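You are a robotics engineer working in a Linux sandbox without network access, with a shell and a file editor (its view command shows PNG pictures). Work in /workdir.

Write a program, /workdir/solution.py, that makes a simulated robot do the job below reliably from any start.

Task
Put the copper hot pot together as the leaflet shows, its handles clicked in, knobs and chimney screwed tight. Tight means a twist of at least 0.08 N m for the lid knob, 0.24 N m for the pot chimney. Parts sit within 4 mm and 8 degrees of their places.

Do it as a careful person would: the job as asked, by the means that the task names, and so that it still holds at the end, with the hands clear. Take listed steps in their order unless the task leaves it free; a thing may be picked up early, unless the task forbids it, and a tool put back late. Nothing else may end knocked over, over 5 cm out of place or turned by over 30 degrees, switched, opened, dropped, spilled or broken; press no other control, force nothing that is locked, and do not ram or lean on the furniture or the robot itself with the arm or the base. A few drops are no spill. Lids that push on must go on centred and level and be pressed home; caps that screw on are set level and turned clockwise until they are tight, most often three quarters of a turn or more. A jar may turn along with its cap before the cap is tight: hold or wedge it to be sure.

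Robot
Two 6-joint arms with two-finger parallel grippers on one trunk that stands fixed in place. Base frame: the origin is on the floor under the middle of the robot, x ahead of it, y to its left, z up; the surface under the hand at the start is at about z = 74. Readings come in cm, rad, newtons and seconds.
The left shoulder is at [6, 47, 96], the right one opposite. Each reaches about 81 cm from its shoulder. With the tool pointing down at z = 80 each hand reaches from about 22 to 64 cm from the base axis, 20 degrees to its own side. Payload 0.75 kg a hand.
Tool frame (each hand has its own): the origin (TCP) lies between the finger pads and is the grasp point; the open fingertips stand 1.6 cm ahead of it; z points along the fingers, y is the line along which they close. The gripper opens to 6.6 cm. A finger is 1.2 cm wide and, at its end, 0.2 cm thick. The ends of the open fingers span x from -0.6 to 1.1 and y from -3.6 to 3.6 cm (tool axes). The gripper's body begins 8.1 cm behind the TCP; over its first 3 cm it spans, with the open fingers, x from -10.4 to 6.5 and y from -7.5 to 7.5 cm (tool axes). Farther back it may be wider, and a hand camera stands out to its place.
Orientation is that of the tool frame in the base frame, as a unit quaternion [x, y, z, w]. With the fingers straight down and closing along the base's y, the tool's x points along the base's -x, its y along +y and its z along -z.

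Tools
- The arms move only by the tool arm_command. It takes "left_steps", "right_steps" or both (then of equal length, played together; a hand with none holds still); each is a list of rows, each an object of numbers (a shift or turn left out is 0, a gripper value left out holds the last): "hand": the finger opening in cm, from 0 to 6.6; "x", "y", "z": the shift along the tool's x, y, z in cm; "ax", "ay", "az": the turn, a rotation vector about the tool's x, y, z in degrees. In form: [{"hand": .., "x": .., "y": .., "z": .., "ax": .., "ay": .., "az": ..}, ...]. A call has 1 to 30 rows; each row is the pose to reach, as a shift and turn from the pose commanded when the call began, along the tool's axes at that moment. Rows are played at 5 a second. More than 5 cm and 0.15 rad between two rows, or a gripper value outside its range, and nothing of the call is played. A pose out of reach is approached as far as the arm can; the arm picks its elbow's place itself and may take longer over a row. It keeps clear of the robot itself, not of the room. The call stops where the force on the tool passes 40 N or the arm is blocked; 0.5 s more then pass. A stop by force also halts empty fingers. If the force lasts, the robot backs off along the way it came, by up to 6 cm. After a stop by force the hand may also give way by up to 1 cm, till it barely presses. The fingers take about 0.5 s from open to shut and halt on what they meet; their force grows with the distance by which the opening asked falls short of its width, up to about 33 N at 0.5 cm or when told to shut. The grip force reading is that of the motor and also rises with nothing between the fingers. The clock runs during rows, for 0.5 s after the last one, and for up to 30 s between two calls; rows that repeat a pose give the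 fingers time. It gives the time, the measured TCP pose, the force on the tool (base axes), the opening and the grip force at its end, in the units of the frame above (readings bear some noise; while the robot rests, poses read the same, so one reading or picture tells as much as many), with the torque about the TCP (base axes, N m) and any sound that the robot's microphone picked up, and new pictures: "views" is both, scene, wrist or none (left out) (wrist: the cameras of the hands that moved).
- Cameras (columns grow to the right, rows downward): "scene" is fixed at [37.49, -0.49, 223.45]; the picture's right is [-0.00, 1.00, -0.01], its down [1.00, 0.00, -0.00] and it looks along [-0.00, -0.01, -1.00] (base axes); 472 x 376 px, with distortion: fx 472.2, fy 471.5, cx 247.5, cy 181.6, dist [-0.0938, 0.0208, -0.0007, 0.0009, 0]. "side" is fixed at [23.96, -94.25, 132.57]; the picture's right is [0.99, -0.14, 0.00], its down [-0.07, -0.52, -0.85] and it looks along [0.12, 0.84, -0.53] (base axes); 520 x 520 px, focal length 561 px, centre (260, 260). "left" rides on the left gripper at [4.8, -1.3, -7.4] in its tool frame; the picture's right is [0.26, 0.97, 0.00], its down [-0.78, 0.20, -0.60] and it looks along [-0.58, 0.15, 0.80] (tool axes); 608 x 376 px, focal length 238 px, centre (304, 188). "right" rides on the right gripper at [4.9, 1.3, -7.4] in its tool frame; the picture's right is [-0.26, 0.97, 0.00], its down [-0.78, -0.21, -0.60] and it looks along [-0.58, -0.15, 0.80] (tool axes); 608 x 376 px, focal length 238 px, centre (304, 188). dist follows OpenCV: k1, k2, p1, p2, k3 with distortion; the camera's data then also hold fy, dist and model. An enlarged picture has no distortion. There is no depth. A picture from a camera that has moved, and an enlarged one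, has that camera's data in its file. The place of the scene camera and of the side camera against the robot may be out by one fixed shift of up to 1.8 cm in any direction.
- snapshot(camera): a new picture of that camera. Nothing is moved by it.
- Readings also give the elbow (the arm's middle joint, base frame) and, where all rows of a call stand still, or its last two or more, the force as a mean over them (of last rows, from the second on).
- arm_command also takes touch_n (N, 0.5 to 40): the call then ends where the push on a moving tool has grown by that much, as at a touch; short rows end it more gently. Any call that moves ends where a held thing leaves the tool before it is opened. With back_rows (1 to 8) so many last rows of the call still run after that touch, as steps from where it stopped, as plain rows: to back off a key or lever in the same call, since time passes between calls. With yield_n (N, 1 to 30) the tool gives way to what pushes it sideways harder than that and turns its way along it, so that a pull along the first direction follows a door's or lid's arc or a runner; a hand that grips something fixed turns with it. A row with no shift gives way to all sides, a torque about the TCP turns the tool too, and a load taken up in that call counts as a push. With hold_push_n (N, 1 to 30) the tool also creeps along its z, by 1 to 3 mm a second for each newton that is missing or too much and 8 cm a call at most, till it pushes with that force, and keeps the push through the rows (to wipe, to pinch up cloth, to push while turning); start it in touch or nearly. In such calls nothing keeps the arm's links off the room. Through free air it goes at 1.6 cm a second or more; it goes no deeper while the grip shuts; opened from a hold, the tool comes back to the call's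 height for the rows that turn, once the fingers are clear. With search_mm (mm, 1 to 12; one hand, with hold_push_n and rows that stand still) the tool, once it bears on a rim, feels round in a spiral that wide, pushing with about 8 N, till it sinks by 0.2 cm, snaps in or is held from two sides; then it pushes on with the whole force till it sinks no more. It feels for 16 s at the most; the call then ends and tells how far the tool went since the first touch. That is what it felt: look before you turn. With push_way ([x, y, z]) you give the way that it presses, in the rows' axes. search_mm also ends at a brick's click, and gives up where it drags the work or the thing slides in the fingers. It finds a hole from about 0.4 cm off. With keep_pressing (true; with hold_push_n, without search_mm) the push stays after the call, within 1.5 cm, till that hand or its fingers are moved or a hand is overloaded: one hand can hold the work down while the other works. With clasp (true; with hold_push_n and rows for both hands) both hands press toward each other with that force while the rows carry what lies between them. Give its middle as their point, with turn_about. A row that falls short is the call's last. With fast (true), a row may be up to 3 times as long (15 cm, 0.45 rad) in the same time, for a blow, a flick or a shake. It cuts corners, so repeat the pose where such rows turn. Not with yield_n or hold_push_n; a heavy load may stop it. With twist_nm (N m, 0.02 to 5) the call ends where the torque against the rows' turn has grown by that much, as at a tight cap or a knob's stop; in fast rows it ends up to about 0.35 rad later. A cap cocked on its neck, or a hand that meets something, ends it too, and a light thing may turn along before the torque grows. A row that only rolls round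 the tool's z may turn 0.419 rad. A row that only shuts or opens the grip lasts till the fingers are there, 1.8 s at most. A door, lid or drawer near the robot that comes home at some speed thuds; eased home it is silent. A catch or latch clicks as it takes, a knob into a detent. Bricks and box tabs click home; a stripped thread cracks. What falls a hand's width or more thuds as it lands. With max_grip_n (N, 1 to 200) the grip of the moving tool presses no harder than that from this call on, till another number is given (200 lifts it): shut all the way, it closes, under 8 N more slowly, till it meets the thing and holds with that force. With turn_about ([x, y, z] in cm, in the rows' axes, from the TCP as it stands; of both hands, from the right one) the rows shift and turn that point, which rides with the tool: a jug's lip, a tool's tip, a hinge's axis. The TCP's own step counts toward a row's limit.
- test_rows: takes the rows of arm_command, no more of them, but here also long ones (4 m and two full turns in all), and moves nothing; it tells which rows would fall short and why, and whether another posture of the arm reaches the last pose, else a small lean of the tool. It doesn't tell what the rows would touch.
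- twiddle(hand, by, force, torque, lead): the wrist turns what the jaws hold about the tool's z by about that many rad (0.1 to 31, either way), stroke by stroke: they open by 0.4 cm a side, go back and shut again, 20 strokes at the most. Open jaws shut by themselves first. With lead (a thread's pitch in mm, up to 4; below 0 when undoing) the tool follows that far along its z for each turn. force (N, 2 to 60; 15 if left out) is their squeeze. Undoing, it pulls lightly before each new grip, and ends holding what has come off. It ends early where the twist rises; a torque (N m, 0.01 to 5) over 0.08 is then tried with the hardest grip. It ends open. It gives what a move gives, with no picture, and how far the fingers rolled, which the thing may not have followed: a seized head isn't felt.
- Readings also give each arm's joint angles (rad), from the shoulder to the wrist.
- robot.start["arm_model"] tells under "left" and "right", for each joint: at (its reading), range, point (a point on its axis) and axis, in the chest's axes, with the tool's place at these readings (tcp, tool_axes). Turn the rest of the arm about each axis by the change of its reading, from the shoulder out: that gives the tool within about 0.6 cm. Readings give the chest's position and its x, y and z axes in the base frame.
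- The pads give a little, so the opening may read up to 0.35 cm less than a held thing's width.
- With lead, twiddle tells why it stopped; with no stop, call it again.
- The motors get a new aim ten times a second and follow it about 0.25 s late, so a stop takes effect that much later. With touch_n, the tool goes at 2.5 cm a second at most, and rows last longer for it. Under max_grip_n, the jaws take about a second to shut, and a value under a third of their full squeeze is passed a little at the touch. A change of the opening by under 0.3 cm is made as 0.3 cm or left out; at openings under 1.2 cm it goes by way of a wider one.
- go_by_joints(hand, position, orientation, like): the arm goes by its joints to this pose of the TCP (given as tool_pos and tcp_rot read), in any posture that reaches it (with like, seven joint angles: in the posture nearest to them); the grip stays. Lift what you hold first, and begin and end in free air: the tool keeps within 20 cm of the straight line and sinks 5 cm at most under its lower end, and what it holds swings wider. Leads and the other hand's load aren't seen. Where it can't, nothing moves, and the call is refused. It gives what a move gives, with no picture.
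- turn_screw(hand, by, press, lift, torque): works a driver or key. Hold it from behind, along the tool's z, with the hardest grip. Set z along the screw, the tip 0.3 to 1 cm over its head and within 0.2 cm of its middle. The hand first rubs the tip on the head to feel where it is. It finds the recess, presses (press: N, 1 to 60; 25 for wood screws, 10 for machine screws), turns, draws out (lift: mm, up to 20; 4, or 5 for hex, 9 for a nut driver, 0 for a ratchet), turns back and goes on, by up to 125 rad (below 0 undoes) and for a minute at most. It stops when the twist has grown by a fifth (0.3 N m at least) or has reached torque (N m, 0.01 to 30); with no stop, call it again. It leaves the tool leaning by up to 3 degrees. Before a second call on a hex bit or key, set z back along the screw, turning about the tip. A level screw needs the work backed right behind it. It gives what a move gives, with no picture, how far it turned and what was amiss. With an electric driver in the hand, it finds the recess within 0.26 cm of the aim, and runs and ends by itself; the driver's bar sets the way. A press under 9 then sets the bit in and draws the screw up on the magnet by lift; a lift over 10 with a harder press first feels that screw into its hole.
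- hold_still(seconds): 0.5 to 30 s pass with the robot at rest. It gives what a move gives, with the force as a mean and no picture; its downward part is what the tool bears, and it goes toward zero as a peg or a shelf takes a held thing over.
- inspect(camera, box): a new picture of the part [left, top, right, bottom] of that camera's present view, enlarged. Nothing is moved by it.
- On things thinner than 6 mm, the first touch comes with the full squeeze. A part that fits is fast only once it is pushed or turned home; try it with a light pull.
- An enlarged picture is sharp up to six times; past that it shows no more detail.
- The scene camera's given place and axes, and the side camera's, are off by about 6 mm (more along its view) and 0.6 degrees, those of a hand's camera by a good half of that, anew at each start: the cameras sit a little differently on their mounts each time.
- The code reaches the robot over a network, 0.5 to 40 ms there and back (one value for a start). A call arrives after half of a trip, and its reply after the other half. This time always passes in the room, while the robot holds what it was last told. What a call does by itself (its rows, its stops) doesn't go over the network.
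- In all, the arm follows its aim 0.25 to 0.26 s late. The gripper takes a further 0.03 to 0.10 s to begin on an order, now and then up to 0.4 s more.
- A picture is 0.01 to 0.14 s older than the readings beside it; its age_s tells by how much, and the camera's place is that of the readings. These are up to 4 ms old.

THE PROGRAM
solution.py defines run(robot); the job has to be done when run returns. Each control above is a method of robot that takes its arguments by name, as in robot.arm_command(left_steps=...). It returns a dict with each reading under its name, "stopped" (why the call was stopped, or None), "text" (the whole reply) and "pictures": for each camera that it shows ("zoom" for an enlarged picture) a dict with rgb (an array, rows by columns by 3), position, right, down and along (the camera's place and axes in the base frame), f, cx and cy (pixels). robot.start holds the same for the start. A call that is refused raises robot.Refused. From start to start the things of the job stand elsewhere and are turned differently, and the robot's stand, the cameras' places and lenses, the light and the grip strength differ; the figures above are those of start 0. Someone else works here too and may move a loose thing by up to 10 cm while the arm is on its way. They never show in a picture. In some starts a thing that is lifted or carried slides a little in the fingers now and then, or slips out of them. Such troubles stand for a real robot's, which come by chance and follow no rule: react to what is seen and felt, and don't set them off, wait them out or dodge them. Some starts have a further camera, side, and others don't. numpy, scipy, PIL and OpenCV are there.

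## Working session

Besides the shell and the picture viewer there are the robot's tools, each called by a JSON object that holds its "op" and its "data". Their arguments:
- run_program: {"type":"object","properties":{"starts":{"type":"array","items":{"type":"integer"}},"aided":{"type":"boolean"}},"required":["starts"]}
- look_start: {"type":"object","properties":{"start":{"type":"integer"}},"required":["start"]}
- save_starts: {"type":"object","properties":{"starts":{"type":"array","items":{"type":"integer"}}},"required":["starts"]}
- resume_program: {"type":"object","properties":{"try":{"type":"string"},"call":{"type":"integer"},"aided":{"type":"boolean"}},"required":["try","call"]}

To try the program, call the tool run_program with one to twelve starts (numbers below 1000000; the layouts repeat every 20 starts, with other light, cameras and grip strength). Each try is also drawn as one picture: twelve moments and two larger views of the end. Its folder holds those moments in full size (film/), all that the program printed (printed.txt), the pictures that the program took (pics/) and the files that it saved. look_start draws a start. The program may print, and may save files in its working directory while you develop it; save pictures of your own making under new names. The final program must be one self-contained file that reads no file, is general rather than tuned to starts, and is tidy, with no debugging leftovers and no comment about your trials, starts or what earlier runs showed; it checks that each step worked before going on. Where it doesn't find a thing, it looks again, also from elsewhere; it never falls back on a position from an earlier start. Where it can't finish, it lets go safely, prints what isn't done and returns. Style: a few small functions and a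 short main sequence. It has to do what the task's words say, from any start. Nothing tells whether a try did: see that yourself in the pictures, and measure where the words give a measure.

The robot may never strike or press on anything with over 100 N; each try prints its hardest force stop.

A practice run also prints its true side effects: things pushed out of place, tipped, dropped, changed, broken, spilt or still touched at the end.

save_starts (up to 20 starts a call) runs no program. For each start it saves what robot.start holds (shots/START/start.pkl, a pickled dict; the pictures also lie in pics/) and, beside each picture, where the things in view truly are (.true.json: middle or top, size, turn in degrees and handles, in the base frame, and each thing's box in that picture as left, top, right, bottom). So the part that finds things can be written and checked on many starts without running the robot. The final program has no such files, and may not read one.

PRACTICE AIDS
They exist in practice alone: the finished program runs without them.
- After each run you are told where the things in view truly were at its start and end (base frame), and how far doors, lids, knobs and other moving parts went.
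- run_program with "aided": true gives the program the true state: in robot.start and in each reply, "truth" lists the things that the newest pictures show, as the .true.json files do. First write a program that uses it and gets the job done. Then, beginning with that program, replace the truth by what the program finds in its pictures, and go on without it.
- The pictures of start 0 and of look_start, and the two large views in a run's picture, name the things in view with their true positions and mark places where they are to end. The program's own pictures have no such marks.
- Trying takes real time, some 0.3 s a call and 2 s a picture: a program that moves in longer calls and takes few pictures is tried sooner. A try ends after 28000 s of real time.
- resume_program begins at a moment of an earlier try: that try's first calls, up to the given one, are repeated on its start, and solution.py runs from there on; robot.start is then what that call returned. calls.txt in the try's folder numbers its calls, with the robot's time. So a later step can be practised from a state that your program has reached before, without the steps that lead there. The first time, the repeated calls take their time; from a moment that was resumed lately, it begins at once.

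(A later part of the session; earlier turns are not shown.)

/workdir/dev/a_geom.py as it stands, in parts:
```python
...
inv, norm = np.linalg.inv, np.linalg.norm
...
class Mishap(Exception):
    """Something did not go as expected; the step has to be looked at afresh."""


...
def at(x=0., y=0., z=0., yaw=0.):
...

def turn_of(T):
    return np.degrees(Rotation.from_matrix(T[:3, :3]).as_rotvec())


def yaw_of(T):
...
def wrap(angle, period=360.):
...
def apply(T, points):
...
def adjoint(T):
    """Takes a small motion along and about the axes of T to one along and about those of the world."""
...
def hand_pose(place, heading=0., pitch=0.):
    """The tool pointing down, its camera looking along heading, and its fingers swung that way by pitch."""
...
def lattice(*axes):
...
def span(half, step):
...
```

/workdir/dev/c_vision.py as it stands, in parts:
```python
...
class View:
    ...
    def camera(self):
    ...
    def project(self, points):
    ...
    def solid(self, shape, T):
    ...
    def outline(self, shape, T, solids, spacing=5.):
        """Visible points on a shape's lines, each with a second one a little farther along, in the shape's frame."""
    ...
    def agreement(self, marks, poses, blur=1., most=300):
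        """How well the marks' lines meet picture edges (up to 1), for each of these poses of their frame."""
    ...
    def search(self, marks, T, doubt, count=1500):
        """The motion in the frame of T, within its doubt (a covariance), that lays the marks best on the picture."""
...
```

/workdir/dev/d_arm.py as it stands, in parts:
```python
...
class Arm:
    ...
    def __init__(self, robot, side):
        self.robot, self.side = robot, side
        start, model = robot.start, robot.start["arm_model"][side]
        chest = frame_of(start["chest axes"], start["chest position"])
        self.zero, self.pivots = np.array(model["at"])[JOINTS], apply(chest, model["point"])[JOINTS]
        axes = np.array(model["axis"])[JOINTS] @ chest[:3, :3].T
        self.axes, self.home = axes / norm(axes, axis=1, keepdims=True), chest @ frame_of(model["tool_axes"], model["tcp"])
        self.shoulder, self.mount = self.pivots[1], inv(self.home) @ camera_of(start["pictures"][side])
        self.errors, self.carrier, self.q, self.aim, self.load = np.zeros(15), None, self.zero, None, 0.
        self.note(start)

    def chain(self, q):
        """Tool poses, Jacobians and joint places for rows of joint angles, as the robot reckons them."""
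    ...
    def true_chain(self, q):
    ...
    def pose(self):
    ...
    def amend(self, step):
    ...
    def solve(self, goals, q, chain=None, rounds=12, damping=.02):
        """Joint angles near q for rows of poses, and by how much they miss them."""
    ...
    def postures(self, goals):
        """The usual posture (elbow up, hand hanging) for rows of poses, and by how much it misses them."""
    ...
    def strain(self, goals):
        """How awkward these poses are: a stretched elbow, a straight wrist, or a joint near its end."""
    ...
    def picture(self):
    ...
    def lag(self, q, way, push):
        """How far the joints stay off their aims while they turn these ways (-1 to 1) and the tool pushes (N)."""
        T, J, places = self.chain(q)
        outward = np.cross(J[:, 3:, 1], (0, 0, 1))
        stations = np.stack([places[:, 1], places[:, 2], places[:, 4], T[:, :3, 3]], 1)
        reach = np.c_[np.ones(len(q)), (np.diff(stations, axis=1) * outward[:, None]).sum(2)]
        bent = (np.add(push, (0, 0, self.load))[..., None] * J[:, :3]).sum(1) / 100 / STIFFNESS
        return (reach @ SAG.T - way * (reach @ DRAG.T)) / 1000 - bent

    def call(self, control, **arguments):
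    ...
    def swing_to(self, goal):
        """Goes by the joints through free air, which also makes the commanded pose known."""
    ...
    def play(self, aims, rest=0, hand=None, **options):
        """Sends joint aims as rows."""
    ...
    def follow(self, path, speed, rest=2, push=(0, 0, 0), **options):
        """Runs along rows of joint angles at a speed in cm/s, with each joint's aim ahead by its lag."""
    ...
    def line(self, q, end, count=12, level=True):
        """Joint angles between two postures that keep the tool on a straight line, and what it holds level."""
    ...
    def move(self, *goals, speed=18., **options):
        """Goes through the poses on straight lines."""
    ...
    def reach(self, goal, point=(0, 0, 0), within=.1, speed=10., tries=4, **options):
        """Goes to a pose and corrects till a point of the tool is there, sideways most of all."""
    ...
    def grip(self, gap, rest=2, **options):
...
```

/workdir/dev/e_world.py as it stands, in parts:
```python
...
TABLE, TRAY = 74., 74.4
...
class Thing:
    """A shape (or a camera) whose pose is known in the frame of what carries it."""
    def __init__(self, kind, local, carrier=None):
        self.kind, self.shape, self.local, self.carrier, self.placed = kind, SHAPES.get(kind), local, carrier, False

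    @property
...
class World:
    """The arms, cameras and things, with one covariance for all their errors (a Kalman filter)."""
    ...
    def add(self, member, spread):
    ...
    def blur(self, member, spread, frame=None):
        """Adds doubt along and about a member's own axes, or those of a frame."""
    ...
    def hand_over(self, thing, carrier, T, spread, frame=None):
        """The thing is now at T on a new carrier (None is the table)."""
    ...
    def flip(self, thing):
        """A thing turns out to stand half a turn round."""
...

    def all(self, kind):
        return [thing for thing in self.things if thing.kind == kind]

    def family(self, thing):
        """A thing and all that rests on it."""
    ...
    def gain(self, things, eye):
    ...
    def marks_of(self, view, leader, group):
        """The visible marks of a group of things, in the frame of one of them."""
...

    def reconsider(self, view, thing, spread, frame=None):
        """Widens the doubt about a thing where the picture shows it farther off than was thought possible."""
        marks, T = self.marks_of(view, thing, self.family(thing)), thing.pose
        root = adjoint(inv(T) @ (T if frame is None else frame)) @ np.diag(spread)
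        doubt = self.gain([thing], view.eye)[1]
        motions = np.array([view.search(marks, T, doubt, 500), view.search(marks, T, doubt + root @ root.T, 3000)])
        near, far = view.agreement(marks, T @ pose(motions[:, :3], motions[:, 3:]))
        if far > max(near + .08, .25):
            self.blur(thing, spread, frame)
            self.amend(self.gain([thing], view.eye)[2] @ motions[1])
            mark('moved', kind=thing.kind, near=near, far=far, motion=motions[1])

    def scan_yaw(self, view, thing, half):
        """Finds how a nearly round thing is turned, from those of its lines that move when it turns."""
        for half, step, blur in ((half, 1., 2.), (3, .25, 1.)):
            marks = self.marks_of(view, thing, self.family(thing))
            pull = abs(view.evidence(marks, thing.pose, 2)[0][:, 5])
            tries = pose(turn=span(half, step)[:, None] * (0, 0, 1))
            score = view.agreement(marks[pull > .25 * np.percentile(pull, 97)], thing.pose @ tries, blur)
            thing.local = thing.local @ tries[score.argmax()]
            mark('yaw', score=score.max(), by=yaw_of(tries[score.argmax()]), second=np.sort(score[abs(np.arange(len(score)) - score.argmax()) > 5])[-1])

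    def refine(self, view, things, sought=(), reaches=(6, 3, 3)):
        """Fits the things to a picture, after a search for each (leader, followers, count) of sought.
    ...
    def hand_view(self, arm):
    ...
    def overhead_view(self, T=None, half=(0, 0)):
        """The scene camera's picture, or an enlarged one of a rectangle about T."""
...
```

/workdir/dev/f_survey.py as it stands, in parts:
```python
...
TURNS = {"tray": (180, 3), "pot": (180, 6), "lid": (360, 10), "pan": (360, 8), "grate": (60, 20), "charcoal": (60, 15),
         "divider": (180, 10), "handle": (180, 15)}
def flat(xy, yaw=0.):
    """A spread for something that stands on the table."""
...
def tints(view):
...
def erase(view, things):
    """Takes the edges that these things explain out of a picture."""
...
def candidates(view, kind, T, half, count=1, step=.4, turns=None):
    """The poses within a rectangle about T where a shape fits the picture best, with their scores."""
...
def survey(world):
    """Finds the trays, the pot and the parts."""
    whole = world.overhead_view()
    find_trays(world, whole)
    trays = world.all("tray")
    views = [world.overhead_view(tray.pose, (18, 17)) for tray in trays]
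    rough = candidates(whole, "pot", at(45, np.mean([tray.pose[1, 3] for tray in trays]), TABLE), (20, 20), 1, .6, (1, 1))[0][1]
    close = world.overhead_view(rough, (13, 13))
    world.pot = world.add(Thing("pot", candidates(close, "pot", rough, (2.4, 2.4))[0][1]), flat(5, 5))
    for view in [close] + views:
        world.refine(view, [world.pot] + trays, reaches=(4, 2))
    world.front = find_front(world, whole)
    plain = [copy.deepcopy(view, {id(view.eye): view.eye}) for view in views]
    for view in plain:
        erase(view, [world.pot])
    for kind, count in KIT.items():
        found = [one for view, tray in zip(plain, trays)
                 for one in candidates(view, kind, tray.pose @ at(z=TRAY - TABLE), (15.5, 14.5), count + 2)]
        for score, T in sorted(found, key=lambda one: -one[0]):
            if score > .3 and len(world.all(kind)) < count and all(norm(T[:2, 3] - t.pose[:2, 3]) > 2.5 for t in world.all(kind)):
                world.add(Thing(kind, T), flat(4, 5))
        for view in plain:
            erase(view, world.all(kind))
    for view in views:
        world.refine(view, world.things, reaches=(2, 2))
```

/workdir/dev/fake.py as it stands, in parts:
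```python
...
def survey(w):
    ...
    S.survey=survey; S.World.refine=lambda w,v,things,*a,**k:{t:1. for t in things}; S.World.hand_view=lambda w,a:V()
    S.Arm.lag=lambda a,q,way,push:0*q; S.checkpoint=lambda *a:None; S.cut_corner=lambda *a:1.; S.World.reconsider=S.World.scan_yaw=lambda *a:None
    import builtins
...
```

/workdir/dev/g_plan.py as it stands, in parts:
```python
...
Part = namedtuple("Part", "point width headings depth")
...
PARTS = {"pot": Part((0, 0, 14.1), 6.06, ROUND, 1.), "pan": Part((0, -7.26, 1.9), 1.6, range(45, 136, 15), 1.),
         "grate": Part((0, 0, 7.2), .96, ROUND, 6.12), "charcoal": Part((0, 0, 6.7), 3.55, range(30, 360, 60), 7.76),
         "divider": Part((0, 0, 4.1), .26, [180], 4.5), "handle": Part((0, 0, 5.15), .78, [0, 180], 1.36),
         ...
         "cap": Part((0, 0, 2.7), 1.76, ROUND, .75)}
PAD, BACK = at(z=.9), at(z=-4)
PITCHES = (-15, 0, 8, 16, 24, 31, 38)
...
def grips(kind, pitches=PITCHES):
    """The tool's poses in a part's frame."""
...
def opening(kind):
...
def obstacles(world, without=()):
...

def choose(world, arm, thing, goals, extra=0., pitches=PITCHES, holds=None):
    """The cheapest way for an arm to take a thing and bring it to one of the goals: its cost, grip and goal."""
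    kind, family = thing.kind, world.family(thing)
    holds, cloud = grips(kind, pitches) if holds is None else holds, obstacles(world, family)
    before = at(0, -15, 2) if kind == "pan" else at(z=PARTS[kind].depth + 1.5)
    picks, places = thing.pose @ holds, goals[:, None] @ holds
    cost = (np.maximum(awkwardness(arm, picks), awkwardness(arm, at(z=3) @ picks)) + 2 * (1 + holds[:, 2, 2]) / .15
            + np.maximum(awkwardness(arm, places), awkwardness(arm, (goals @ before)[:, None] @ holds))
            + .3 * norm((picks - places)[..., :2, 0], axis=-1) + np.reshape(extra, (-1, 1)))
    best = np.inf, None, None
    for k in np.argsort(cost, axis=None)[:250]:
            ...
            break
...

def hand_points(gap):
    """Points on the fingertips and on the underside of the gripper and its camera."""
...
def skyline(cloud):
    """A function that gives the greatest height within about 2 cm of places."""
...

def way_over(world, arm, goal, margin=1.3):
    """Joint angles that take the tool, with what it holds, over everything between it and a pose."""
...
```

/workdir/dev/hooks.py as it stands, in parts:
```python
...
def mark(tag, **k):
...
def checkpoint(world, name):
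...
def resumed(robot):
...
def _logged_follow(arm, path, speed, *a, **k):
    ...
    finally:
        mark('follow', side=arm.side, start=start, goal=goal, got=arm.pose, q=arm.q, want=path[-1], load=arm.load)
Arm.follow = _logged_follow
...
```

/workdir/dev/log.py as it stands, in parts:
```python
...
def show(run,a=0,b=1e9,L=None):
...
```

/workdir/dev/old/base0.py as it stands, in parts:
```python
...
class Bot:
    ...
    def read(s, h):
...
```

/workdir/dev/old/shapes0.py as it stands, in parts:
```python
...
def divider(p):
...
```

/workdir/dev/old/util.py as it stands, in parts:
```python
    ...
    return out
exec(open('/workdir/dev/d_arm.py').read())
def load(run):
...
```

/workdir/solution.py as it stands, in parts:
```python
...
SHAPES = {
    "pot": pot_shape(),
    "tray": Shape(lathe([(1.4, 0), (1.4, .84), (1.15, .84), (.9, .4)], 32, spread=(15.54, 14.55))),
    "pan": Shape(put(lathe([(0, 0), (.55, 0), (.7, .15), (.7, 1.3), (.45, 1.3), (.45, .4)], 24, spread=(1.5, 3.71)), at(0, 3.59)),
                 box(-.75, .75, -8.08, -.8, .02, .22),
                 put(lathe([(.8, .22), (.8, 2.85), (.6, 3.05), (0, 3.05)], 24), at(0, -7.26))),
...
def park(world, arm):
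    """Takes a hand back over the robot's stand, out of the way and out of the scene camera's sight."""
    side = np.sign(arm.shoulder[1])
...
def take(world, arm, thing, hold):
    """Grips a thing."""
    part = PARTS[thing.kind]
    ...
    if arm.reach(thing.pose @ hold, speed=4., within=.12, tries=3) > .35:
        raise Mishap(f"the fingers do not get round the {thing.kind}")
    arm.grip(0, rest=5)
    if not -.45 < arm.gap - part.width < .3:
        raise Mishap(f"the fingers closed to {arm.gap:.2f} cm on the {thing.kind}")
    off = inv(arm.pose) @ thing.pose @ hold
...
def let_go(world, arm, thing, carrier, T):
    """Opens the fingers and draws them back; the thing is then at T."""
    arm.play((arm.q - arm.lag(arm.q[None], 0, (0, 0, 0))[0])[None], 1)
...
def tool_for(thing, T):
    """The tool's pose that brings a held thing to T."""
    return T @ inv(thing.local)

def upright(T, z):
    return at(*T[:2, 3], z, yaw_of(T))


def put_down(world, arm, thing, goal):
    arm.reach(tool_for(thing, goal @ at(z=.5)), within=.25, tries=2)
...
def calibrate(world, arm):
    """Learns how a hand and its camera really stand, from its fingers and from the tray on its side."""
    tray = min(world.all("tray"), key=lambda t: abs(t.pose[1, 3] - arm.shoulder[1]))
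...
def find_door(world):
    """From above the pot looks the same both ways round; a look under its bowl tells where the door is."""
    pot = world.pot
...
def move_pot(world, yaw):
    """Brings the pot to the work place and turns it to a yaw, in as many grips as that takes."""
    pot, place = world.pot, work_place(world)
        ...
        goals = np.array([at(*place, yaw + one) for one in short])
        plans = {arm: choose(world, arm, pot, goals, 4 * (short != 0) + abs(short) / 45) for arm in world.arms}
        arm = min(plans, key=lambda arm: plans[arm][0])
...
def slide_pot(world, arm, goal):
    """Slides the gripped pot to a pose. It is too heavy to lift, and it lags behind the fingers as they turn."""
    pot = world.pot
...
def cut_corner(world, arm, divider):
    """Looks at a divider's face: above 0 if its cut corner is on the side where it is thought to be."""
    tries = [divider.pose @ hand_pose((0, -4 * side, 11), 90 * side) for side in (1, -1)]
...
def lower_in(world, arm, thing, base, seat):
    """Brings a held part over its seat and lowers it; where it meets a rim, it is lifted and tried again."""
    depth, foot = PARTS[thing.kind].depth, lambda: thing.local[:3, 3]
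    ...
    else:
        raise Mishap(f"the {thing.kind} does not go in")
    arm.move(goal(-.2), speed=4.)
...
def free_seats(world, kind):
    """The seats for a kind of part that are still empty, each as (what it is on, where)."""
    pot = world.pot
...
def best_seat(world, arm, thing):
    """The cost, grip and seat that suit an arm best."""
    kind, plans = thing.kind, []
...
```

View /workdir/pics/m.png

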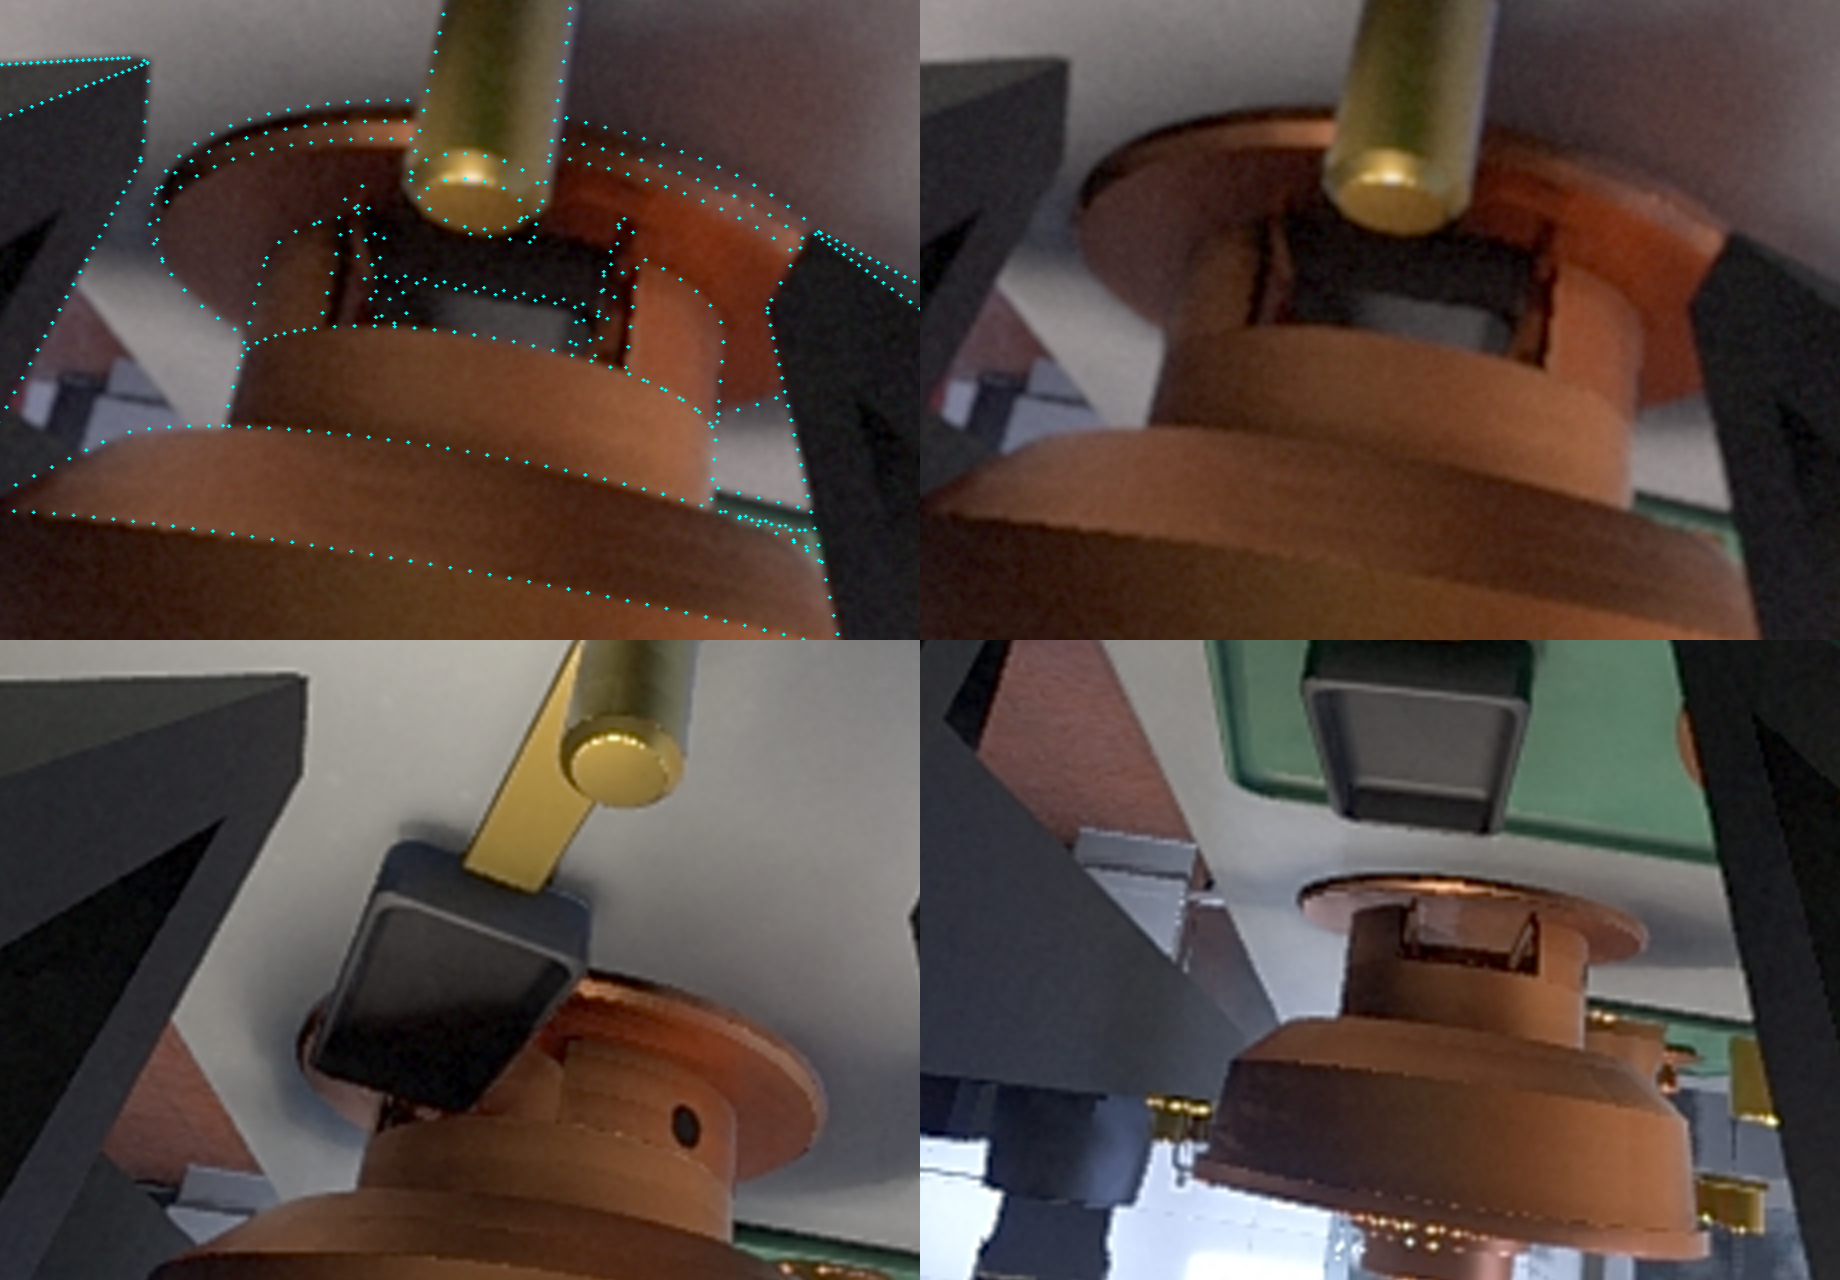

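```bash
cd /workdir; cp -r dev /tmp/dev_013; python3 - <<'E'
def sub(path,a,b):
    s=open(path).read(); assert a in s,(path,a); open(path,'w').write(s.replace(a,b,1))
s=open('dev/e_world.py').read()
a=s.index('    def reconsider'); b=s.index('    def scan_yaw')
s=s[:a]+'''    def spot(self, view, thing, spreads, frame=None):
        """How well a thing shows in a picture. Where it shows better farther off than was thought possible,
        within one of the spreads, it is taken to be there."""
        marks, T = self.marks_of(view, thing, self.family(thing)), thing.pose
        if len(marks) < 20:
            return 1.
        doubt, axes = self.gain([thing], view.eye)[1], adjoint(inv(T) @ (T if frame is None else frame))
        fit = lambda motion: view.agreement(marks, T @ pose(motion[None, :3], motion[None, 3:]))[0]
        best, moved = fit(view.search(marks, T, doubt, 600)), None
        near = best
        for spread in spreads:
            if best < .55:
                motion = view.search(marks, T, doubt + axes @ np.diag(spread) ** 2 @ axes.T, 3000)
                if fit(motion) > max(best + .12, .38):
                    best, moved = fit(motion), (spread, motion)
        mark('spot', kind=thing.kind, near=near, n=len(marks), **({'far': best, 'motion': moved[1]} if moved else {}))
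        if moved:
            self.blur(thing, moved[0], frame)
            self.amend(self.gain([thing], view.eye)[2] @ moved[1])
        return best

'''+s[b:]
s=s.replace("mark('spot', kind=thing.kind, near=near, n=len(marks)","mark('spot', kind=thing.kind, near=near, count=len(marks)")
s=s.replace('''        self.kind, self.shape, self.local, self.carrier, self.placed = kind, SHAPES.get(kind), local, carrier, False
''','''        self.kind, self.shape, self.local, self.carrier = kind, SHAPES.get(kind), local, carrier
        self.placed = self.confirmed = False
''')
open('dev/e_world.py','w').write(s)

sub('dev/f_survey.py','''        found = [one for view, tray in zip(plain, trays)
                 for one in candidates(view, kind, tray.pose @ at(z=TRAY - TABLE), (15.5, 14.5), count + 2)]
        for score, T in sorted(found, key=lambda one: -one[0]):''','''        found = [(*one, tray) for view, tray in zip(plain, trays)
                 for one in candidates(view, kind, tray.pose @ at(z=TRAY - TABLE), (15.5, 14.5), count + 2)]
        for score, T, tray in sorted(found, key=lambda one: -one[0]):''')
sub('dev/f_survey.py','world.add(Thing(kind, T), flat(4, 5))','world.add(Thing(kind, inv(tray.pose) @ T, tray), flat(4, 5))')
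s=open('dev/f_survey.py').read()
s+='''

def find_again(world, thing):
    """Finds a thing that may have been moved, in an enlarged picture from above."""
    half, T = 13 + thing.shape.radius, upright(thing.pose, TABLE if thing is world.pot else TRAY)
    view = world.overhead_view(T, (half, half))
    plain = copy.deepcopy(view, {id(view.eye): view.eye})
    erase(plain, [t for t in world.things if t not in world.family(thing) and t.carrier not in world.arms])
    score, found = candidates(plain, thing.kind, T, (12, 12))[0]
    mark('again', kind=thing.kind, score=score, by=(inv(T) @ found)[:2, 3], yaw=yaw_of(inv(T) @ found))
    if score < .3:
        raise Mishap(f"the {thing.kind} is not to be found")
    period = TURNS.get(thing.kind, (1e-3,))[0]
    trays = [tray for tray in world.all("tray") if (abs(apply(inv(tray.pose), found[:3, 3])[:2]) < (17, 16)).all()]
    found = at(*found[:2, 3], TRAY if trays else TABLE, yaw_of(T) + wrap(yaw_of(found) - yaw_of(T), period))
    thing.confirmed = norm(found[:2, 3] - T[:2, 3]) < .8
    world.hand_over(thing, trays[0] if trays else None, found, flat(1, 4))
    world.refine(view, world.things, reaches=(2, 2))
    world.blur(thing, flat(.15, 1))
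'''
open('dev/f_survey.py','w').write(s)
sub('dev/a_geom.py','def turn_of(T):','''def upright(T, z):
    return at(*T[:2, 3], z, yaw_of(T))


def turn_of(T):''')
sub('dev/a_geom.py','''    """Something did not go as expected; the step has to be looked at afresh."""
''','''    """Something did not go as expected; the step has to be looked at afresh."""
''')
s=open('dev/g_plan.py').read()
a=s.index('def way_over')
s=s[:a]+'''def way_over(world, arm, goal, margin=2.5):
    """Joint angles that take the tool, with what it holds, over everything between it and a pose."""
    load = world.family(arm)[1:]
    points = np.vstack([hand_points(arm.gap)] + [apply(inv(arm.pose) @ t.pose, t.shape.cloud) for t in load])
    end, miss = arm.postures(goal[None])
    if miss[0] > 1:
        raise Mishap(f"a place is out of the {arm.side} arm's reach")
    path = np.vstack([arm.q, arm.line(arm.q, end[0], 30, bool(load))])
    poses = arm.true_chain(path)[0]
    swept = points @ poses[:, :3, :3].transpose(0, 2, 1) + poses[:, None, :3, 3]
    level = poses[:, 2, 3] + np.maximum((skyline(obstacles(world, load))(swept) + margin - swept[..., 2]).max(1), 0)
    level = np.minimum(np.maximum.accumulate(level), np.maximum.accumulate(level[::-1])[::-1])
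    poses[:, 2, 3] = (level - .6 * norm(poses[:, None, :2, 3] - poses[:, :2, 3], axis=2)).max(1)
    return arm.solve(poses, path, rounds=6, damping=.3)[0]
'''
a=s.index('Part = '); b=s.index('PAD, BACK')
s=s[:a]+'''Part = namedtuple("Part", "point width headings depth rest aside", defaults=(0., (0, 0)))
ROUND = range(0, 360, 15)
# Where a part is gripped, its width there, the headings to take it from, how deep it goes into its seat, how far
# above that it may come to rest before it is pressed or screwed home, and how it keeps off the pot's tube on the way.
PARTS = {"pot": Part((0, 0, 14.1), 6.06, ROUND, 1.), "pan": Part((0, -7.26, 1.9), 1.6, range(45, 136, 15), 1.),
         "grate": Part((0, 0, 7.2), .96, ROUND, 6.12), "charcoal": Part((0, 0, 6.7), 3.55, range(30, 360, 60), 7.76),
         "divider": Part((0, 0, 4.1), .26, [180], 4.5, aside=(.3, 0)), "handle": Part((0, 0, 5.15), .78, [0, 180], 1.36, .6),
         "lid": Part((0, -6.46, 2.4), .56, ROUND, .9, aside=(0, -.4)), "knob": Part((0, 0, 1.85), 2.76, ROUND, 1.57, .9),
         "chimney": Part((0, 0, 5.7), 5.06, ROUND, 1.47, .8), "pipe": Part((0, 0, 3.8), 5.06, ROUND, 1.02),
         "cap": Part((0, 0, 2.7), 1.76, ROUND, .75)}
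'''+s[b:]
open('dev/g_plan.py','w').write(s)
sub('dev/d_arm.py','self.errors, self.carrier, self.q, self.aim, self.load = np.zeros(15), None, self.zero, None, 0.','self.errors, self.carrier, self.q, self.aim = np.zeros(15), None, self.zero, None')
sub('dev/d_arm.py','(np.add(push, (0, 0, self.load))[..., None] * J[:, :3])','(np.array(push)[:, None] * J[:, :3])')
sub('dev/hooks.py',', load=arm.load)',')')
E
cat > dev/h_moves.py <<'E'


# ---------------------------------------------------------------- taking, carrying and letting go

# Spreads of a thing in the fingers: as it is gripped, and after it has slid a little or a lot.
IN_GRIP, SLID = (.08, .03, .08, .5, .7, .5), [(.3, .02, .3, .5, 5, .5), (.5, .02, .6, .5, 20, 5)]


def look(world, arm, *sought):
    """Fits all things to a new picture of a hand's camera, in which the sought ones have to show."""
    view = world.hand_view(arm)
    for thing in sought:
        held = thing.carrier is arm
        shows = world.spot(view, thing, SLID, arm.pose @ PAD) if held else world.spot(view, thing, [flat(.5, 3)])
        if shows < (.1 if held or thing.confirmed else .25):
            raise Mishap(f"the {thing.kind} is not where it should be")
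    world.refine(view, world.things, [(thing, world.family(thing), 1000) for thing in sought])
    return view


def travel(world, arm, goal, speed=16.):
    """Goes up, over everything and down to a pose."""
    path = way_over(world, arm, goal)
    top, end = arm.true_chain(path[[0, -1]])[0]
    if top[2, 3] > arm.pose[2, 3] + .5:
        arm.follow(arm.line(arm.q, path[0], 4), 8., rest=1)
    arm.follow(path[1:], speed, rest=1)
    if norm(arm.pose[:2, 3] - end[:2, 3]) > 2.5:
        raise Mishap(f"the {arm.side} hand met something on its way")
    if norm(arm.pose[:3, 3] - goal[:3, 3]) > .5:
        arm.move(goal, speed=7.)


def park(world, arm):
    """Takes a hand back over the robot's stand, out of the way and out of the scene camera's sight."""
    side = np.sign(arm.shoulder[1])
    goal = hand_pose((11, 27 * side, 105), -90 * side)
    if norm(arm.pose[:2, 3] - goal[:2, 3]) > 5:
        travel(world, arm, goal, 24.)


def held_by(world, arm):
    return next((thing for thing in world.things if thing.carrier is arm), None)


def holds(arm, thing):
    return -.45 < arm.gap - PARTS[thing.kind].width < .3 and arm.gap > .08


def take(world, arm, thing, hold):
    """Grips a thing."""
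    near = lambda: thing.pose @ hold @ at(z=-2.4)
    travel(world, arm, thing.pose @ hold @ BACK)
    look(world, arm, thing)
    arm.reach(near(), within=.2, tries=2)
    look(world, arm, thing)
    arm.reach(near(), within=.15, tries=2, hand=opening(thing.kind))
    if arm.reach(thing.pose @ hold, speed=4., within=.12, tries=3) > .35:
        raise Mishap(f"the fingers do not get round the {thing.kind}")
    arm.grip(0, rest=5)
    if not holds(arm, thing):
        raise Mishap(f"the fingers closed to {arm.gap:.2f} cm on the {thing.kind}")
    if thing.carrier:
        world.blur(thing.carrier, flat(.08, .3))
    off = inv(arm.pose) @ thing.pose @ hold
    centred = pose(off[:3, 3] * (1, 0, 1), turn_of(off) * (0, 1, 0))
    world.hand_over(thing, arm, arm.pose @ centred @ inv(hold), IN_GRIP, arm.pose @ PAD)


def lift(world, arm, thing):
    """Draws a gripped part straight up, out of its holder, and sees how it lies in the fingers."""
    arm.move(at(z=3) @ arm.pose, speed=4.)
    look(world, arm, thing)


def let_go(world, arm, thing, carrier, T):
    """Opens the fingers and draws them back; the thing is then at T."""
    arm.play((arm.q - arm.lag(arm.q[None], 0, (0, 0, 0))[0])[None], 1)
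    arm.grip(min(6.6, PARTS[thing.kind].width + 1), rest=3)
    world.hand_over(thing, carrier, T, (.15, .15, .1, .7, .7, 1.5))
    thing.confirmed = False
    arm.move(arm.pose @ BACK, speed=6.)
    arm.grip(6.6)


def tool_for(thing, T):
    """The tool's pose that brings a held thing to T."""
    return T @ inv(thing.local)


def put_down(world, arm, thing, goal):
    travel(world, arm, tool_for(thing, goal @ at(z=3)))
    look(world, arm, thing)
    arm.reach(tool_for(thing, goal @ at(z=.5)), within=.25, speed=5., tries=2)
    arm.move(tool_for(thing, goal @ at(z=-.2)), speed=2.)
    let_go(world, arm, thing, None, upright(thing.pose, goal[2, 3]))
    look(world, arm, thing)


# ---------------------------------------------------------------- first looks

def calibrate(world, arm):
    """Learns how a hand and its camera really stand, from its fingers and from the tray on its side."""
    tray = min(world.all("tray"), key=lambda t: abs(t.pose[1, 3] - arm.shoulder[1]))
    travel(world, arm, hand_pose((tray.pose[0, 3] - 14, tray.pose[1, 3], 96)))
    view = world.hand_view(arm)
    world.refine(view, [arm.fingers], [(arm.fingers, [arm.fingers], 600)], (6, 4, 3))
    world.refine(view, world.things, [(tray, world.things, 5000)])
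    travel(world, arm, hand_pose((tray.pose[0, 3] - 4, tray.pose[1, 3], 93), 90 * np.sign(arm.shoulder[1])))
    world.refine(world.hand_view(arm), [arm.fingers] + world.things, [(tray, world.things, 1500)])


def find_door(world):
    """From above the pot looks the same both ways round; a look under its bowl tells where the door is."""
    pot = world.pot
    tries = [(arm, turn, pot.pose @ at(yaw=turn) @ hand_pose((0, -20, 14), 90)) for arm in world.arms for turn in (0, 180)]
    arm, turn, goal = min(tries, key=lambda one: one[0].strain(one[2][None])[0])
    park(world, world.other(arm))
    travel(world, arm, goal)
    if turn:
        world.flip(pot)
    view = look(world, arm, pot)
    marks = view.outline(pot.shape, pot.pose, [view.solid(pot.shape, pot.pose)], 1.)
    rails = marks[(marks[:, 0, 2] < 1.2) & (abs(marks[:, 0, 0]) < 2.7) & (abs(marks[:, 1, 1] - marks[:, 0, 1]) > .049)]
    score = view.agreement(rails, np.array([pot.pose @ at(yaw=yaw) for yaw in span(2, .5)])).max()
    mark('door', score=score)
    if score < 0:
        world.flip(pot)


# ---------------------------------------------------------------- the pot's place

def work_place(world):
    """A place between the trays, near the table's front, that both arms reach and where the pot can turn."""
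    rims = np.vstack([apply(tray.pose, tray.shape.cloud) for tray in world.all("tray")])
    places = lattice([max(world.front + 9.5, 31.5)], span(20, .25), [TABLE])
    room = norm(places[:, None, :2] - rims[:, :2], axis=2).min(1)
    left, right = [norm(places[:, :2] - arm.shoulder[:2], axis=1) for arm in world.arms]
    return places[np.argmin(abs(left - right - 8) + 20 * np.maximum(14.1 - room, 0))]


def move_pot(world, yaw):
    """Brings the pot to the work place and turns it to a yaw, in as many grips as that takes."""
    pot, place = world.pot, work_place(world)
    for _ in range(5):
        if norm(pot.pose[:2, 3] - place[:2]) < 1.3 and abs(wrap(yaw_of(pot.pose) - yaw)) < 7:
            return
        short = np.arange(-180, 180, 15)
        goals = np.array([at(*place, yaw + one) for one in short])
        plans = {arm: choose(world, arm, pot, goals, 4 * (short != 0) + abs(short) / 45) for arm in world.arms}
        arm = min(plans, key=lambda arm: plans[arm][0])
        _, hold, goal = plans[arm]
        park(world, world.other(arm))
        take(world, arm, pot, hold)
        slide_pot(world, arm, goal)
    raise Mishap("the pot does not get to the work place")


def slide_pot(world, arm, goal):
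    """Slides the gripped pot to a pose. It is too heavy to lift, and it lags behind the fingers as they turn."""
    pot = world.pot
    for _ in range(6):
        end = goal @ inv(upright(pot.pose, TABLE)) @ arm.pose
        if arm.strain(end[None])[0] > 25:
            break
        path, way = arm.line(arm.q, arm.postures(end[None])[0][0], 24), (end - arm.pose)[:3, 3]
        count = int(24 / max(1, np.degrees(abs(path[-1, 5] - arm.q[5])) / 75))
        arm.follow(path[:count], 5., push=3 * way / max(norm(way), 3) + (0, 0, 2))
        world.hand_over(pot, arm, upright(pot.pose, TABLE), (.2, .2, .1, .7, .7, 2))
        view = world.hand_view(arm)
        world.scan_yaw(view, pot, 40)
        world.refine(view, world.family(pot), [(pot, world.family(pot), 1500)])
        if norm(pot.pose[:2, 3] - goal[:2, 3]) < .6 and abs(yaw_of(inv(goal) @ pot.pose)) < 4:
            break
    let_go(world, arm, pot, None, upright(pot.pose, TABLE))
    look(world, arm, pot)
E
cat > dev/i_steps.py <<'E'


# ---------------------------------------------------------------- putting parts in

# Where a part is tried next when it has met a rim.
PECKS = .1 * np.array([(0, 0), (0, 0), (0, .7), (0, -.7), (.8, 0), (-.8, 0), (0, 1.4), (0, -1.4), (1.2, 1.2), (-1.2, -1.2),
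                       (1.2, -1.2), (-1.2, 1.2)])
DOOR_TO_LEFT = 186


def cut_corner(world, arm, divider):
    """Looks at a divider's face: above 0 if its cut corner is on the side where it is thought to be."""
    tries = [divider.pose @ hand_pose((0, -4 * side, 11), 90 * side) for side in (1, -1)]
    travel(world, arm, min(tries, key=lambda T: arm.strain(T[None])[0]))
    view = look(world, arm, divider)
    side = np.sign(apply(inv(divider.pose), view.camera[:3, 3])[1])
    spots = lattice([.9, 1.2, 1.5, 1.8], [.4 * side], [.2, .4, .6])
    uv = view.project(apply(divider.pose, np.r_[spots, spots * (-1, 1, 1)])).astype(np.float32)
    free, held = cv2.remap(tints(view).sum(0), uv[None], None, cv2.INTER_LINEAR).reshape(2, -1).mean(1)
    mark('cut', score=free - held)
    return free - held


def offset(thing, base, seat):
    return inv(base.pose @ seat) @ thing.pose


def standoff(thing, base, seat):
    """How far the highest point of a part's underside is above its seat."""
    points = thing.shape.points
    return apply(offset(thing, base, seat), points[points[:, 2] < .01])[:, 2].max()


def line_up(world, arm, thing, goal, point=(0, 0, 0)):
    """Brings a point of a held part to where goal(), a pose for the part, has it."""
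    for tries in (3, 2):
        arm.reach(tool_for(thing, goal()), apply(thing.local, point), .06, 4., tries)
        look(world, arm)
        if norm((apply(goal(), point) - apply(thing.pose, point))[:2]) < .07:
            break


def lower_in(world, arm, thing, base, seat):
    """Brings a held part over its seat and lowers it; where it meets a rim, it is lifted and tried again."""
    part, over = PARTS[thing.kind], lambda shift, z: base.pose @ seat @ at(*shift, z)

    def sinks(shift, z):
        arm.move(tool_for(thing, over(shift, z)), speed=3.)
        return standoff(thing, base, seat) < max(z, part.rest) + .35

    travel(world, arm, tool_for(thing, over(part.aside, part.depth + (3.5 if any(part.aside) else 2))))
    look(world, arm, world.pot, thing)
    arm.reach(tool_for(thing, over(part.aside, part.depth + .9)), thing.local[:3, 3], .15, 6., 2)
    look(world, arm, thing)
    for shift in PECKS:
        line_up(world, arm, thing, lambda: over(shift, part.depth + .35))
        down = all(sinks(shift, z) for z in [*np.arange(part.depth - .7, part.rest + .3, -1.6), part.rest - .25])
        look(world, arm, thing)
        mark('peck', down=down, height=standoff(thing, base, seat), off=offset(thing, base, seat)[:3, 3])
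        if down and standoff(thing, base, seat) < part.rest + .3:
            return
        arm.move(at(z=part.depth + .5 - offset(thing, base, seat)[2, 3]) @ arm.pose, speed=4.)
    raise Mishap(f"the {thing.kind} does not go in")


def slide_in(world, arm, pan, pot, seat):
    """Slides the ash pan in between the rails, nose down so that its handle clears the tray's rim."""
    nose, behind = at(0, 8), lambda: -offset(pan, pot, seat)[1, 3]

    def before(back, rise, side=0.):
        return pot.pose @ seat @ at(side, -back, rise) @ nose @ pose(turn=(-min(2.5, back + .8), 0, 0)) @ inv(nose)

    def advances(back, side):
        arm.move(tool_for(pan, before(back, .1 if back > 0 else 0, side)), speed=2.5)
        mark('slid', off=offset(pan, pot, seat)[:3, 3])
        return behind() < max(back, 0) + .35

    if norm(offset(pan, pot, seat)[:3, 3] * (8, 1, 4)) > 11:
        travel(world, arm, tool_for(pan, before(17, 2.5)))
        look(world, arm, pot, pan)
        arm.reach(tool_for(pan, before(12.6, 1)), within=.15, speed=5., tries=2)
    for side in (0, 0, .1, -.1, .2, -.2, .3, -.3):
        arm.move(tool_for(pan, before(10.2, .4, side)), speed=3.)
        look(world, arm, pot, pan)
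        line_up(world, arm, pan, lambda: before(10.2, .3, side), nose[:3, 3])
        if all(advances(back, side * back / 9) for back in (8.9, 8.1, 6, 3, 1, -.35)):
            return
        world.blur(pot, flat(.15, 1.5))
    raise Mishap("the pan does not go in")


def press_home(world, arm, handle, pot, seat):
    for force in (5, 10, 15, 20, 25):
        reply = arm.move(tool_for(handle, pot.pose @ seat @ at(z=-.1)), speed=2., rest=4, push=(0, 0, -force))
        look(world, arm, handle)
        mark('press', force=force, off=offset(handle, pot, seat)[:3, 3])
        if "click" in reply["text"]:
            break


def screw(world, arm, thing):
    torque, force = {"knob": (.13, 15), "chimney": (.35, 25)}[thing.kind]
    for _ in range(1):
        reply = arm.call("twiddle", hand=arm.side, by=12., force=force, torque=torque, lead=1.5)
        arm.aim, arm.aim_q = arm.chain(arm.q)[0][0], arm.q
        look(world, arm)


def free_seats(world, kind):
    """The seats for a kind of part that are still empty, each as (what it is on, where)."""
    pot = world.pot
    seats = {"pan": [(pot, at(0, -4.4, .6))], "grate": [(pot, at(z=8.38))], "charcoal": [(pot, at(z=8.81))],
             "divider": [(pot, at(yaw=yaw) @ at(6.55, 0, 5.95)) for yaw in (45, 135, 225, 315)],
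             "handle": [(pot, at(x, 0, 9.6, 90)) for x in (11.43, -11.43)],
             "lid": [(pot, at(z=11.48, yaw=yaw)) for yaw in (0, 180)],
             "knob": [(lid, at(0, -6.46, 1.5)) for lid in world.all("lid")], "chimney": [(pot, at(z=13.03))],
             "pipe": [(world.all("chimney")[0], at(z=6.33))], "cap": [(world.all("pipe")[0], at(z=4.23))]}[kind]
    taken = [apply(thing.pose, PARTS[kind].point) for thing in world.all(kind) if thing.placed]
    return [(base, seat) for base, seat in seats if all(norm(apply(base.pose @ seat, PARTS[kind].point) - p) > 3 for p in taken)]


def best_seat(world, arm, thing):
    """The cost, grip and seat that suit an arm best."""
    kind, plans = thing.kind, []
    turns = {"pan": [0], "divider": [0], "lid": [0], "handle": [0, 180]}.get(kind, ROUND)
    holds = inv(thing.local)[None] if thing.carrier is arm else grips(kind, [0] if kind in ("knob", "chimney") else PITCHES)
    for base, seat in free_seats(world, kind):
        cost, hold, goal = choose(world, arm, thing, np.array([base.pose @ seat @ at(yaw=turn) for turn in turns]), holds)
        plans.append((cost, hold, base, inv(base.pose) @ goal))
    mark('plan', kind=kind, cost=np.array([plan[0] for plan in plans]))
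    return min(plans, key=lambda plan: plan[0])


def fetch(world, thing):
    """Turns the pot, or the part, till an arm can bring the part in, and picks it up."""
    kind, pot = thing.kind, world.pot
    arm = min(world.arms, key=lambda arm: norm(thing.pose[:2, 3] - arm.shoulder[:2]))
    move_pot(world, DOOR_TO_LEFT if kind == "pan" else yaw_of(pot.pose))
    if kind == "divider" and cut_corner(world, arm, thing) < 0:
        world.flip(thing)
    cost, hold, base, seat = best_seat(world, arm, thing)
    if kind == "pan" and cost > 20:
        _, hold, goal = choose(world, arm, thing, at(*thing.pose[:3, 3], yaw_of(pot.pose))[None], grips(kind))
        take(world, arm, thing, hold)
        lift(world, arm, thing)
        put_down(world, arm, thing, goal)
        cost, hold, base, seat = best_seat(world, arm, thing)
    elif cost > 3 and kind in ("divider", "handle", "lid", "knob"):
        out = apply(base.pose @ seat, PARTS[kind].point)[:2] - pot.pose[:2, 3]
        home = arm.shoulder[:2] - pot.pose[:2, 3]
        turn = wrap(np.degrees(np.arctan2(home[1], home[0]) - np.arctan2(out[1], out[0])))
        move_pot(world, yaw_of(pot.pose) + turn - (45 * np.sign(turn) if kind == "divider" else 0))
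        cost, hold, base, seat = best_seat(world, arm, thing)
    park(world, world.other(arm))
    inside = thing.carrier is pot
    take(world, arm, thing, hold)
    if not (inside and kind == "pan"):
        lift(world, arm, thing)


def install(world, thing):
    if thing.carrier not in world.arms:
        fetch(world, thing)
    arm, kind = thing.carrier, thing.kind
    _, _, base, seat = best_seat(world, arm, thing)
    (slide_in if kind == "pan" else lower_in)(world, arm, thing, base, seat)
    if kind == "handle":
        press_home(world, arm, thing, base, seat)
    if kind in ("knob", "chimney"):
        world.hand_over(thing, base, thing.pose, (.05, .05, .3, 1, 1, 1))
        screw(world, arm, thing)
    let_go(world, arm, thing, base, base.pose @ seat)
    look(world, arm, thing)
    off = offset(thing, base, seat)
    mark('placed', kind=kind, off=off[:3, 3], turn=turn_of(off))
    thing.placed = True


# ---------------------------------------------------------------- trouble

def back_off(world, arm):
    """Brings a hand away from whatever it was at; it keeps only a part that it still holds."""
    thing = held_by(world, arm)
    if thing is world.pot:
        let_go(world, arm, thing, None, upright(thing.pose, TABLE))
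    elif thing and holds(arm, thing):
        return
    elif thing:
        world.hand_over(thing, None, upright(thing.pose, TRAY), flat(1, 5))
    if arm.gap < 6.4:
        arm.grip(min(6.6, arm.gap + 1.2), rest=3)
        arm.move(arm.pose @ BACK, speed=6.)
        arm.grip(6.6)


def recover(world, thing):
    """Clears the view and finds the pot and a part afresh."""
    for arm in world.arms:
        back_off(world, arm)
        park(world, arm)
    find_again(world, world.pot)
    if thing and thing.carrier not in (*world.arms, *world.family(world.pot)):
        find_again(world, thing)


def persist(world, step, thing=None, tries=2):
    """Does a step, and begins it anew after a mishap."""
    for attempt in range(tries):
        try:
            if attempt:
                recover(world, thing)
            return step(world, thing) if thing else step(world)
        except Mishap as mishap:
            print(f"trouble: {mishap}")
            mark('MISHAP', what=str(mishap))
    raise Mishap("it was tried several times")


ORDER = ["pan", "grate", "charcoal"] + ["divider"] * 4 + ["handle"] * 2 + ["lid"] * 2 + ["knob"] * 2 + ["chimney", "pipe", "cap"]


def prepare(robot):
    world = World(robot)
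    for arm in world.arms:
        side = np.sign(arm.shoulder[1])
        arm.swing_to(hand_pose((11, 27 * side, 105), -90 * side))
    survey(world)
    for thing in world.things:
        world.blur(thing, flat(.08, .7))
    for arm in world.arms:
        calibrate(world, arm)
    persist(world, find_door)
    return world
E
cat > dev/z_main.py <<'E'


def run(robot):
    world = resumed(robot) or prepare(robot)
    for k, kind in enumerate(ORDER):
        if k >= sum(t.placed for t in world.things):
            checkpoint(world, k)
            persist(world, install, min((t for t in world.all(kind) if not t.placed), key=lambda t: t.pose[0, 3]))
    for arm in world.arms:
        park(world, arm)
E
python3 - <<'E'
def sub(path,a,b):
    s=open(path).read(); assert a in s,(path,a); open(path,'w').write(s.replace(a,b,1))
sub('/workdir/dev/g_plan.py','def choose(world, arm, thing, goals, extra=0., pitches=PITCHES, holds=None):','def choose(world, arm, thing, goals, holds, extra=0.):')
sub('/workdir/dev/g_plan.py','''    kind, family = thing.kind, world.family(thing)
    holds, cloud = grips(kind, pitches) if holds is None else holds, obstacles(world, family)
''','''    kind, cloud = thing.kind, obstacles(world, world.family(thing))
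''')
sub('/workdir/dev/h_moves.py','choose(world, arm, pot, goals, 4 *','choose(world, arm, pot, goals, grips("pot"), 4 *')
sub('/workdir/dev/e_world.py','    def all(self, kind):','''    def other(self, arm):
        return self.left if arm is self.right else self.right

    def all(self, kind):''')
sub('/workdir/dev/fake.py','S.World.reconsider=S.World.scan_yaw=lambda *a:None','S.World.scan_yaw=lambda *a:None; S.World.spot=lambda *a:1.')
E
bash dev/b.sh; python3 dev/fake.py 0 4 16 2>&1 | tail -20
```

```text
0 r:pot/8 l:pan/31 r:gra/0 r:cha/0 r:div/0 r:div/0 r:div/0 r:pot/0 r:div/0 l:han/8 r:pot/0 l:han/0 l:lid/24 r:pot/0 l:lid/8 l:kno/0 r:pot/0 l:kno/0 r:chi/0 r:pip/0 r:cap/0 t 647 calls 375 cpu 12
4 r:pot/16 l:pan/0 l:pan/31 r:gra/8 r:cha/0 r:div/0 r:div/0 r:div/0 r:pot/0 r:div/0 l:han/8 r:pot/0 l:han/0 l:lid/16 l:lid/16 r:pot/0 l:kno/0 r:pot/0 l:kno/0 r:chi/0 r:pip/8 r:cap/8 t 679 calls 395 cpu 13
16 r:pot/38 l:pan/15 l:pan/24 r:gra/16 r:cha/15 r:div/0 r:div/0 r:pot/16 r:div/0 r:pot/16 r:div/0 l:han/0 r:pot/15   LIMIT right [ 0.92  1.32  0.3  -0.04  2.19 -0.31] [0.]
  LIMIT right [ 0.91  1.34  0.3  -0.01  2.22 -0.23] [0.]
  LIMIT right [ 0.89  1.36  0.3   0.05  2.24 -0.11] [0.]
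  LIMIT right [0.87 1.35 0.3  0.1  2.22 0.02] [0.]
l:han/8 l:lid/24 r:pot/16 l:lid/8 l:kno/0 r:pot/0 l:kno/0 r:chi/0 r:pip/24 r:cap/24 t 696 calls 405 cpu 12
```

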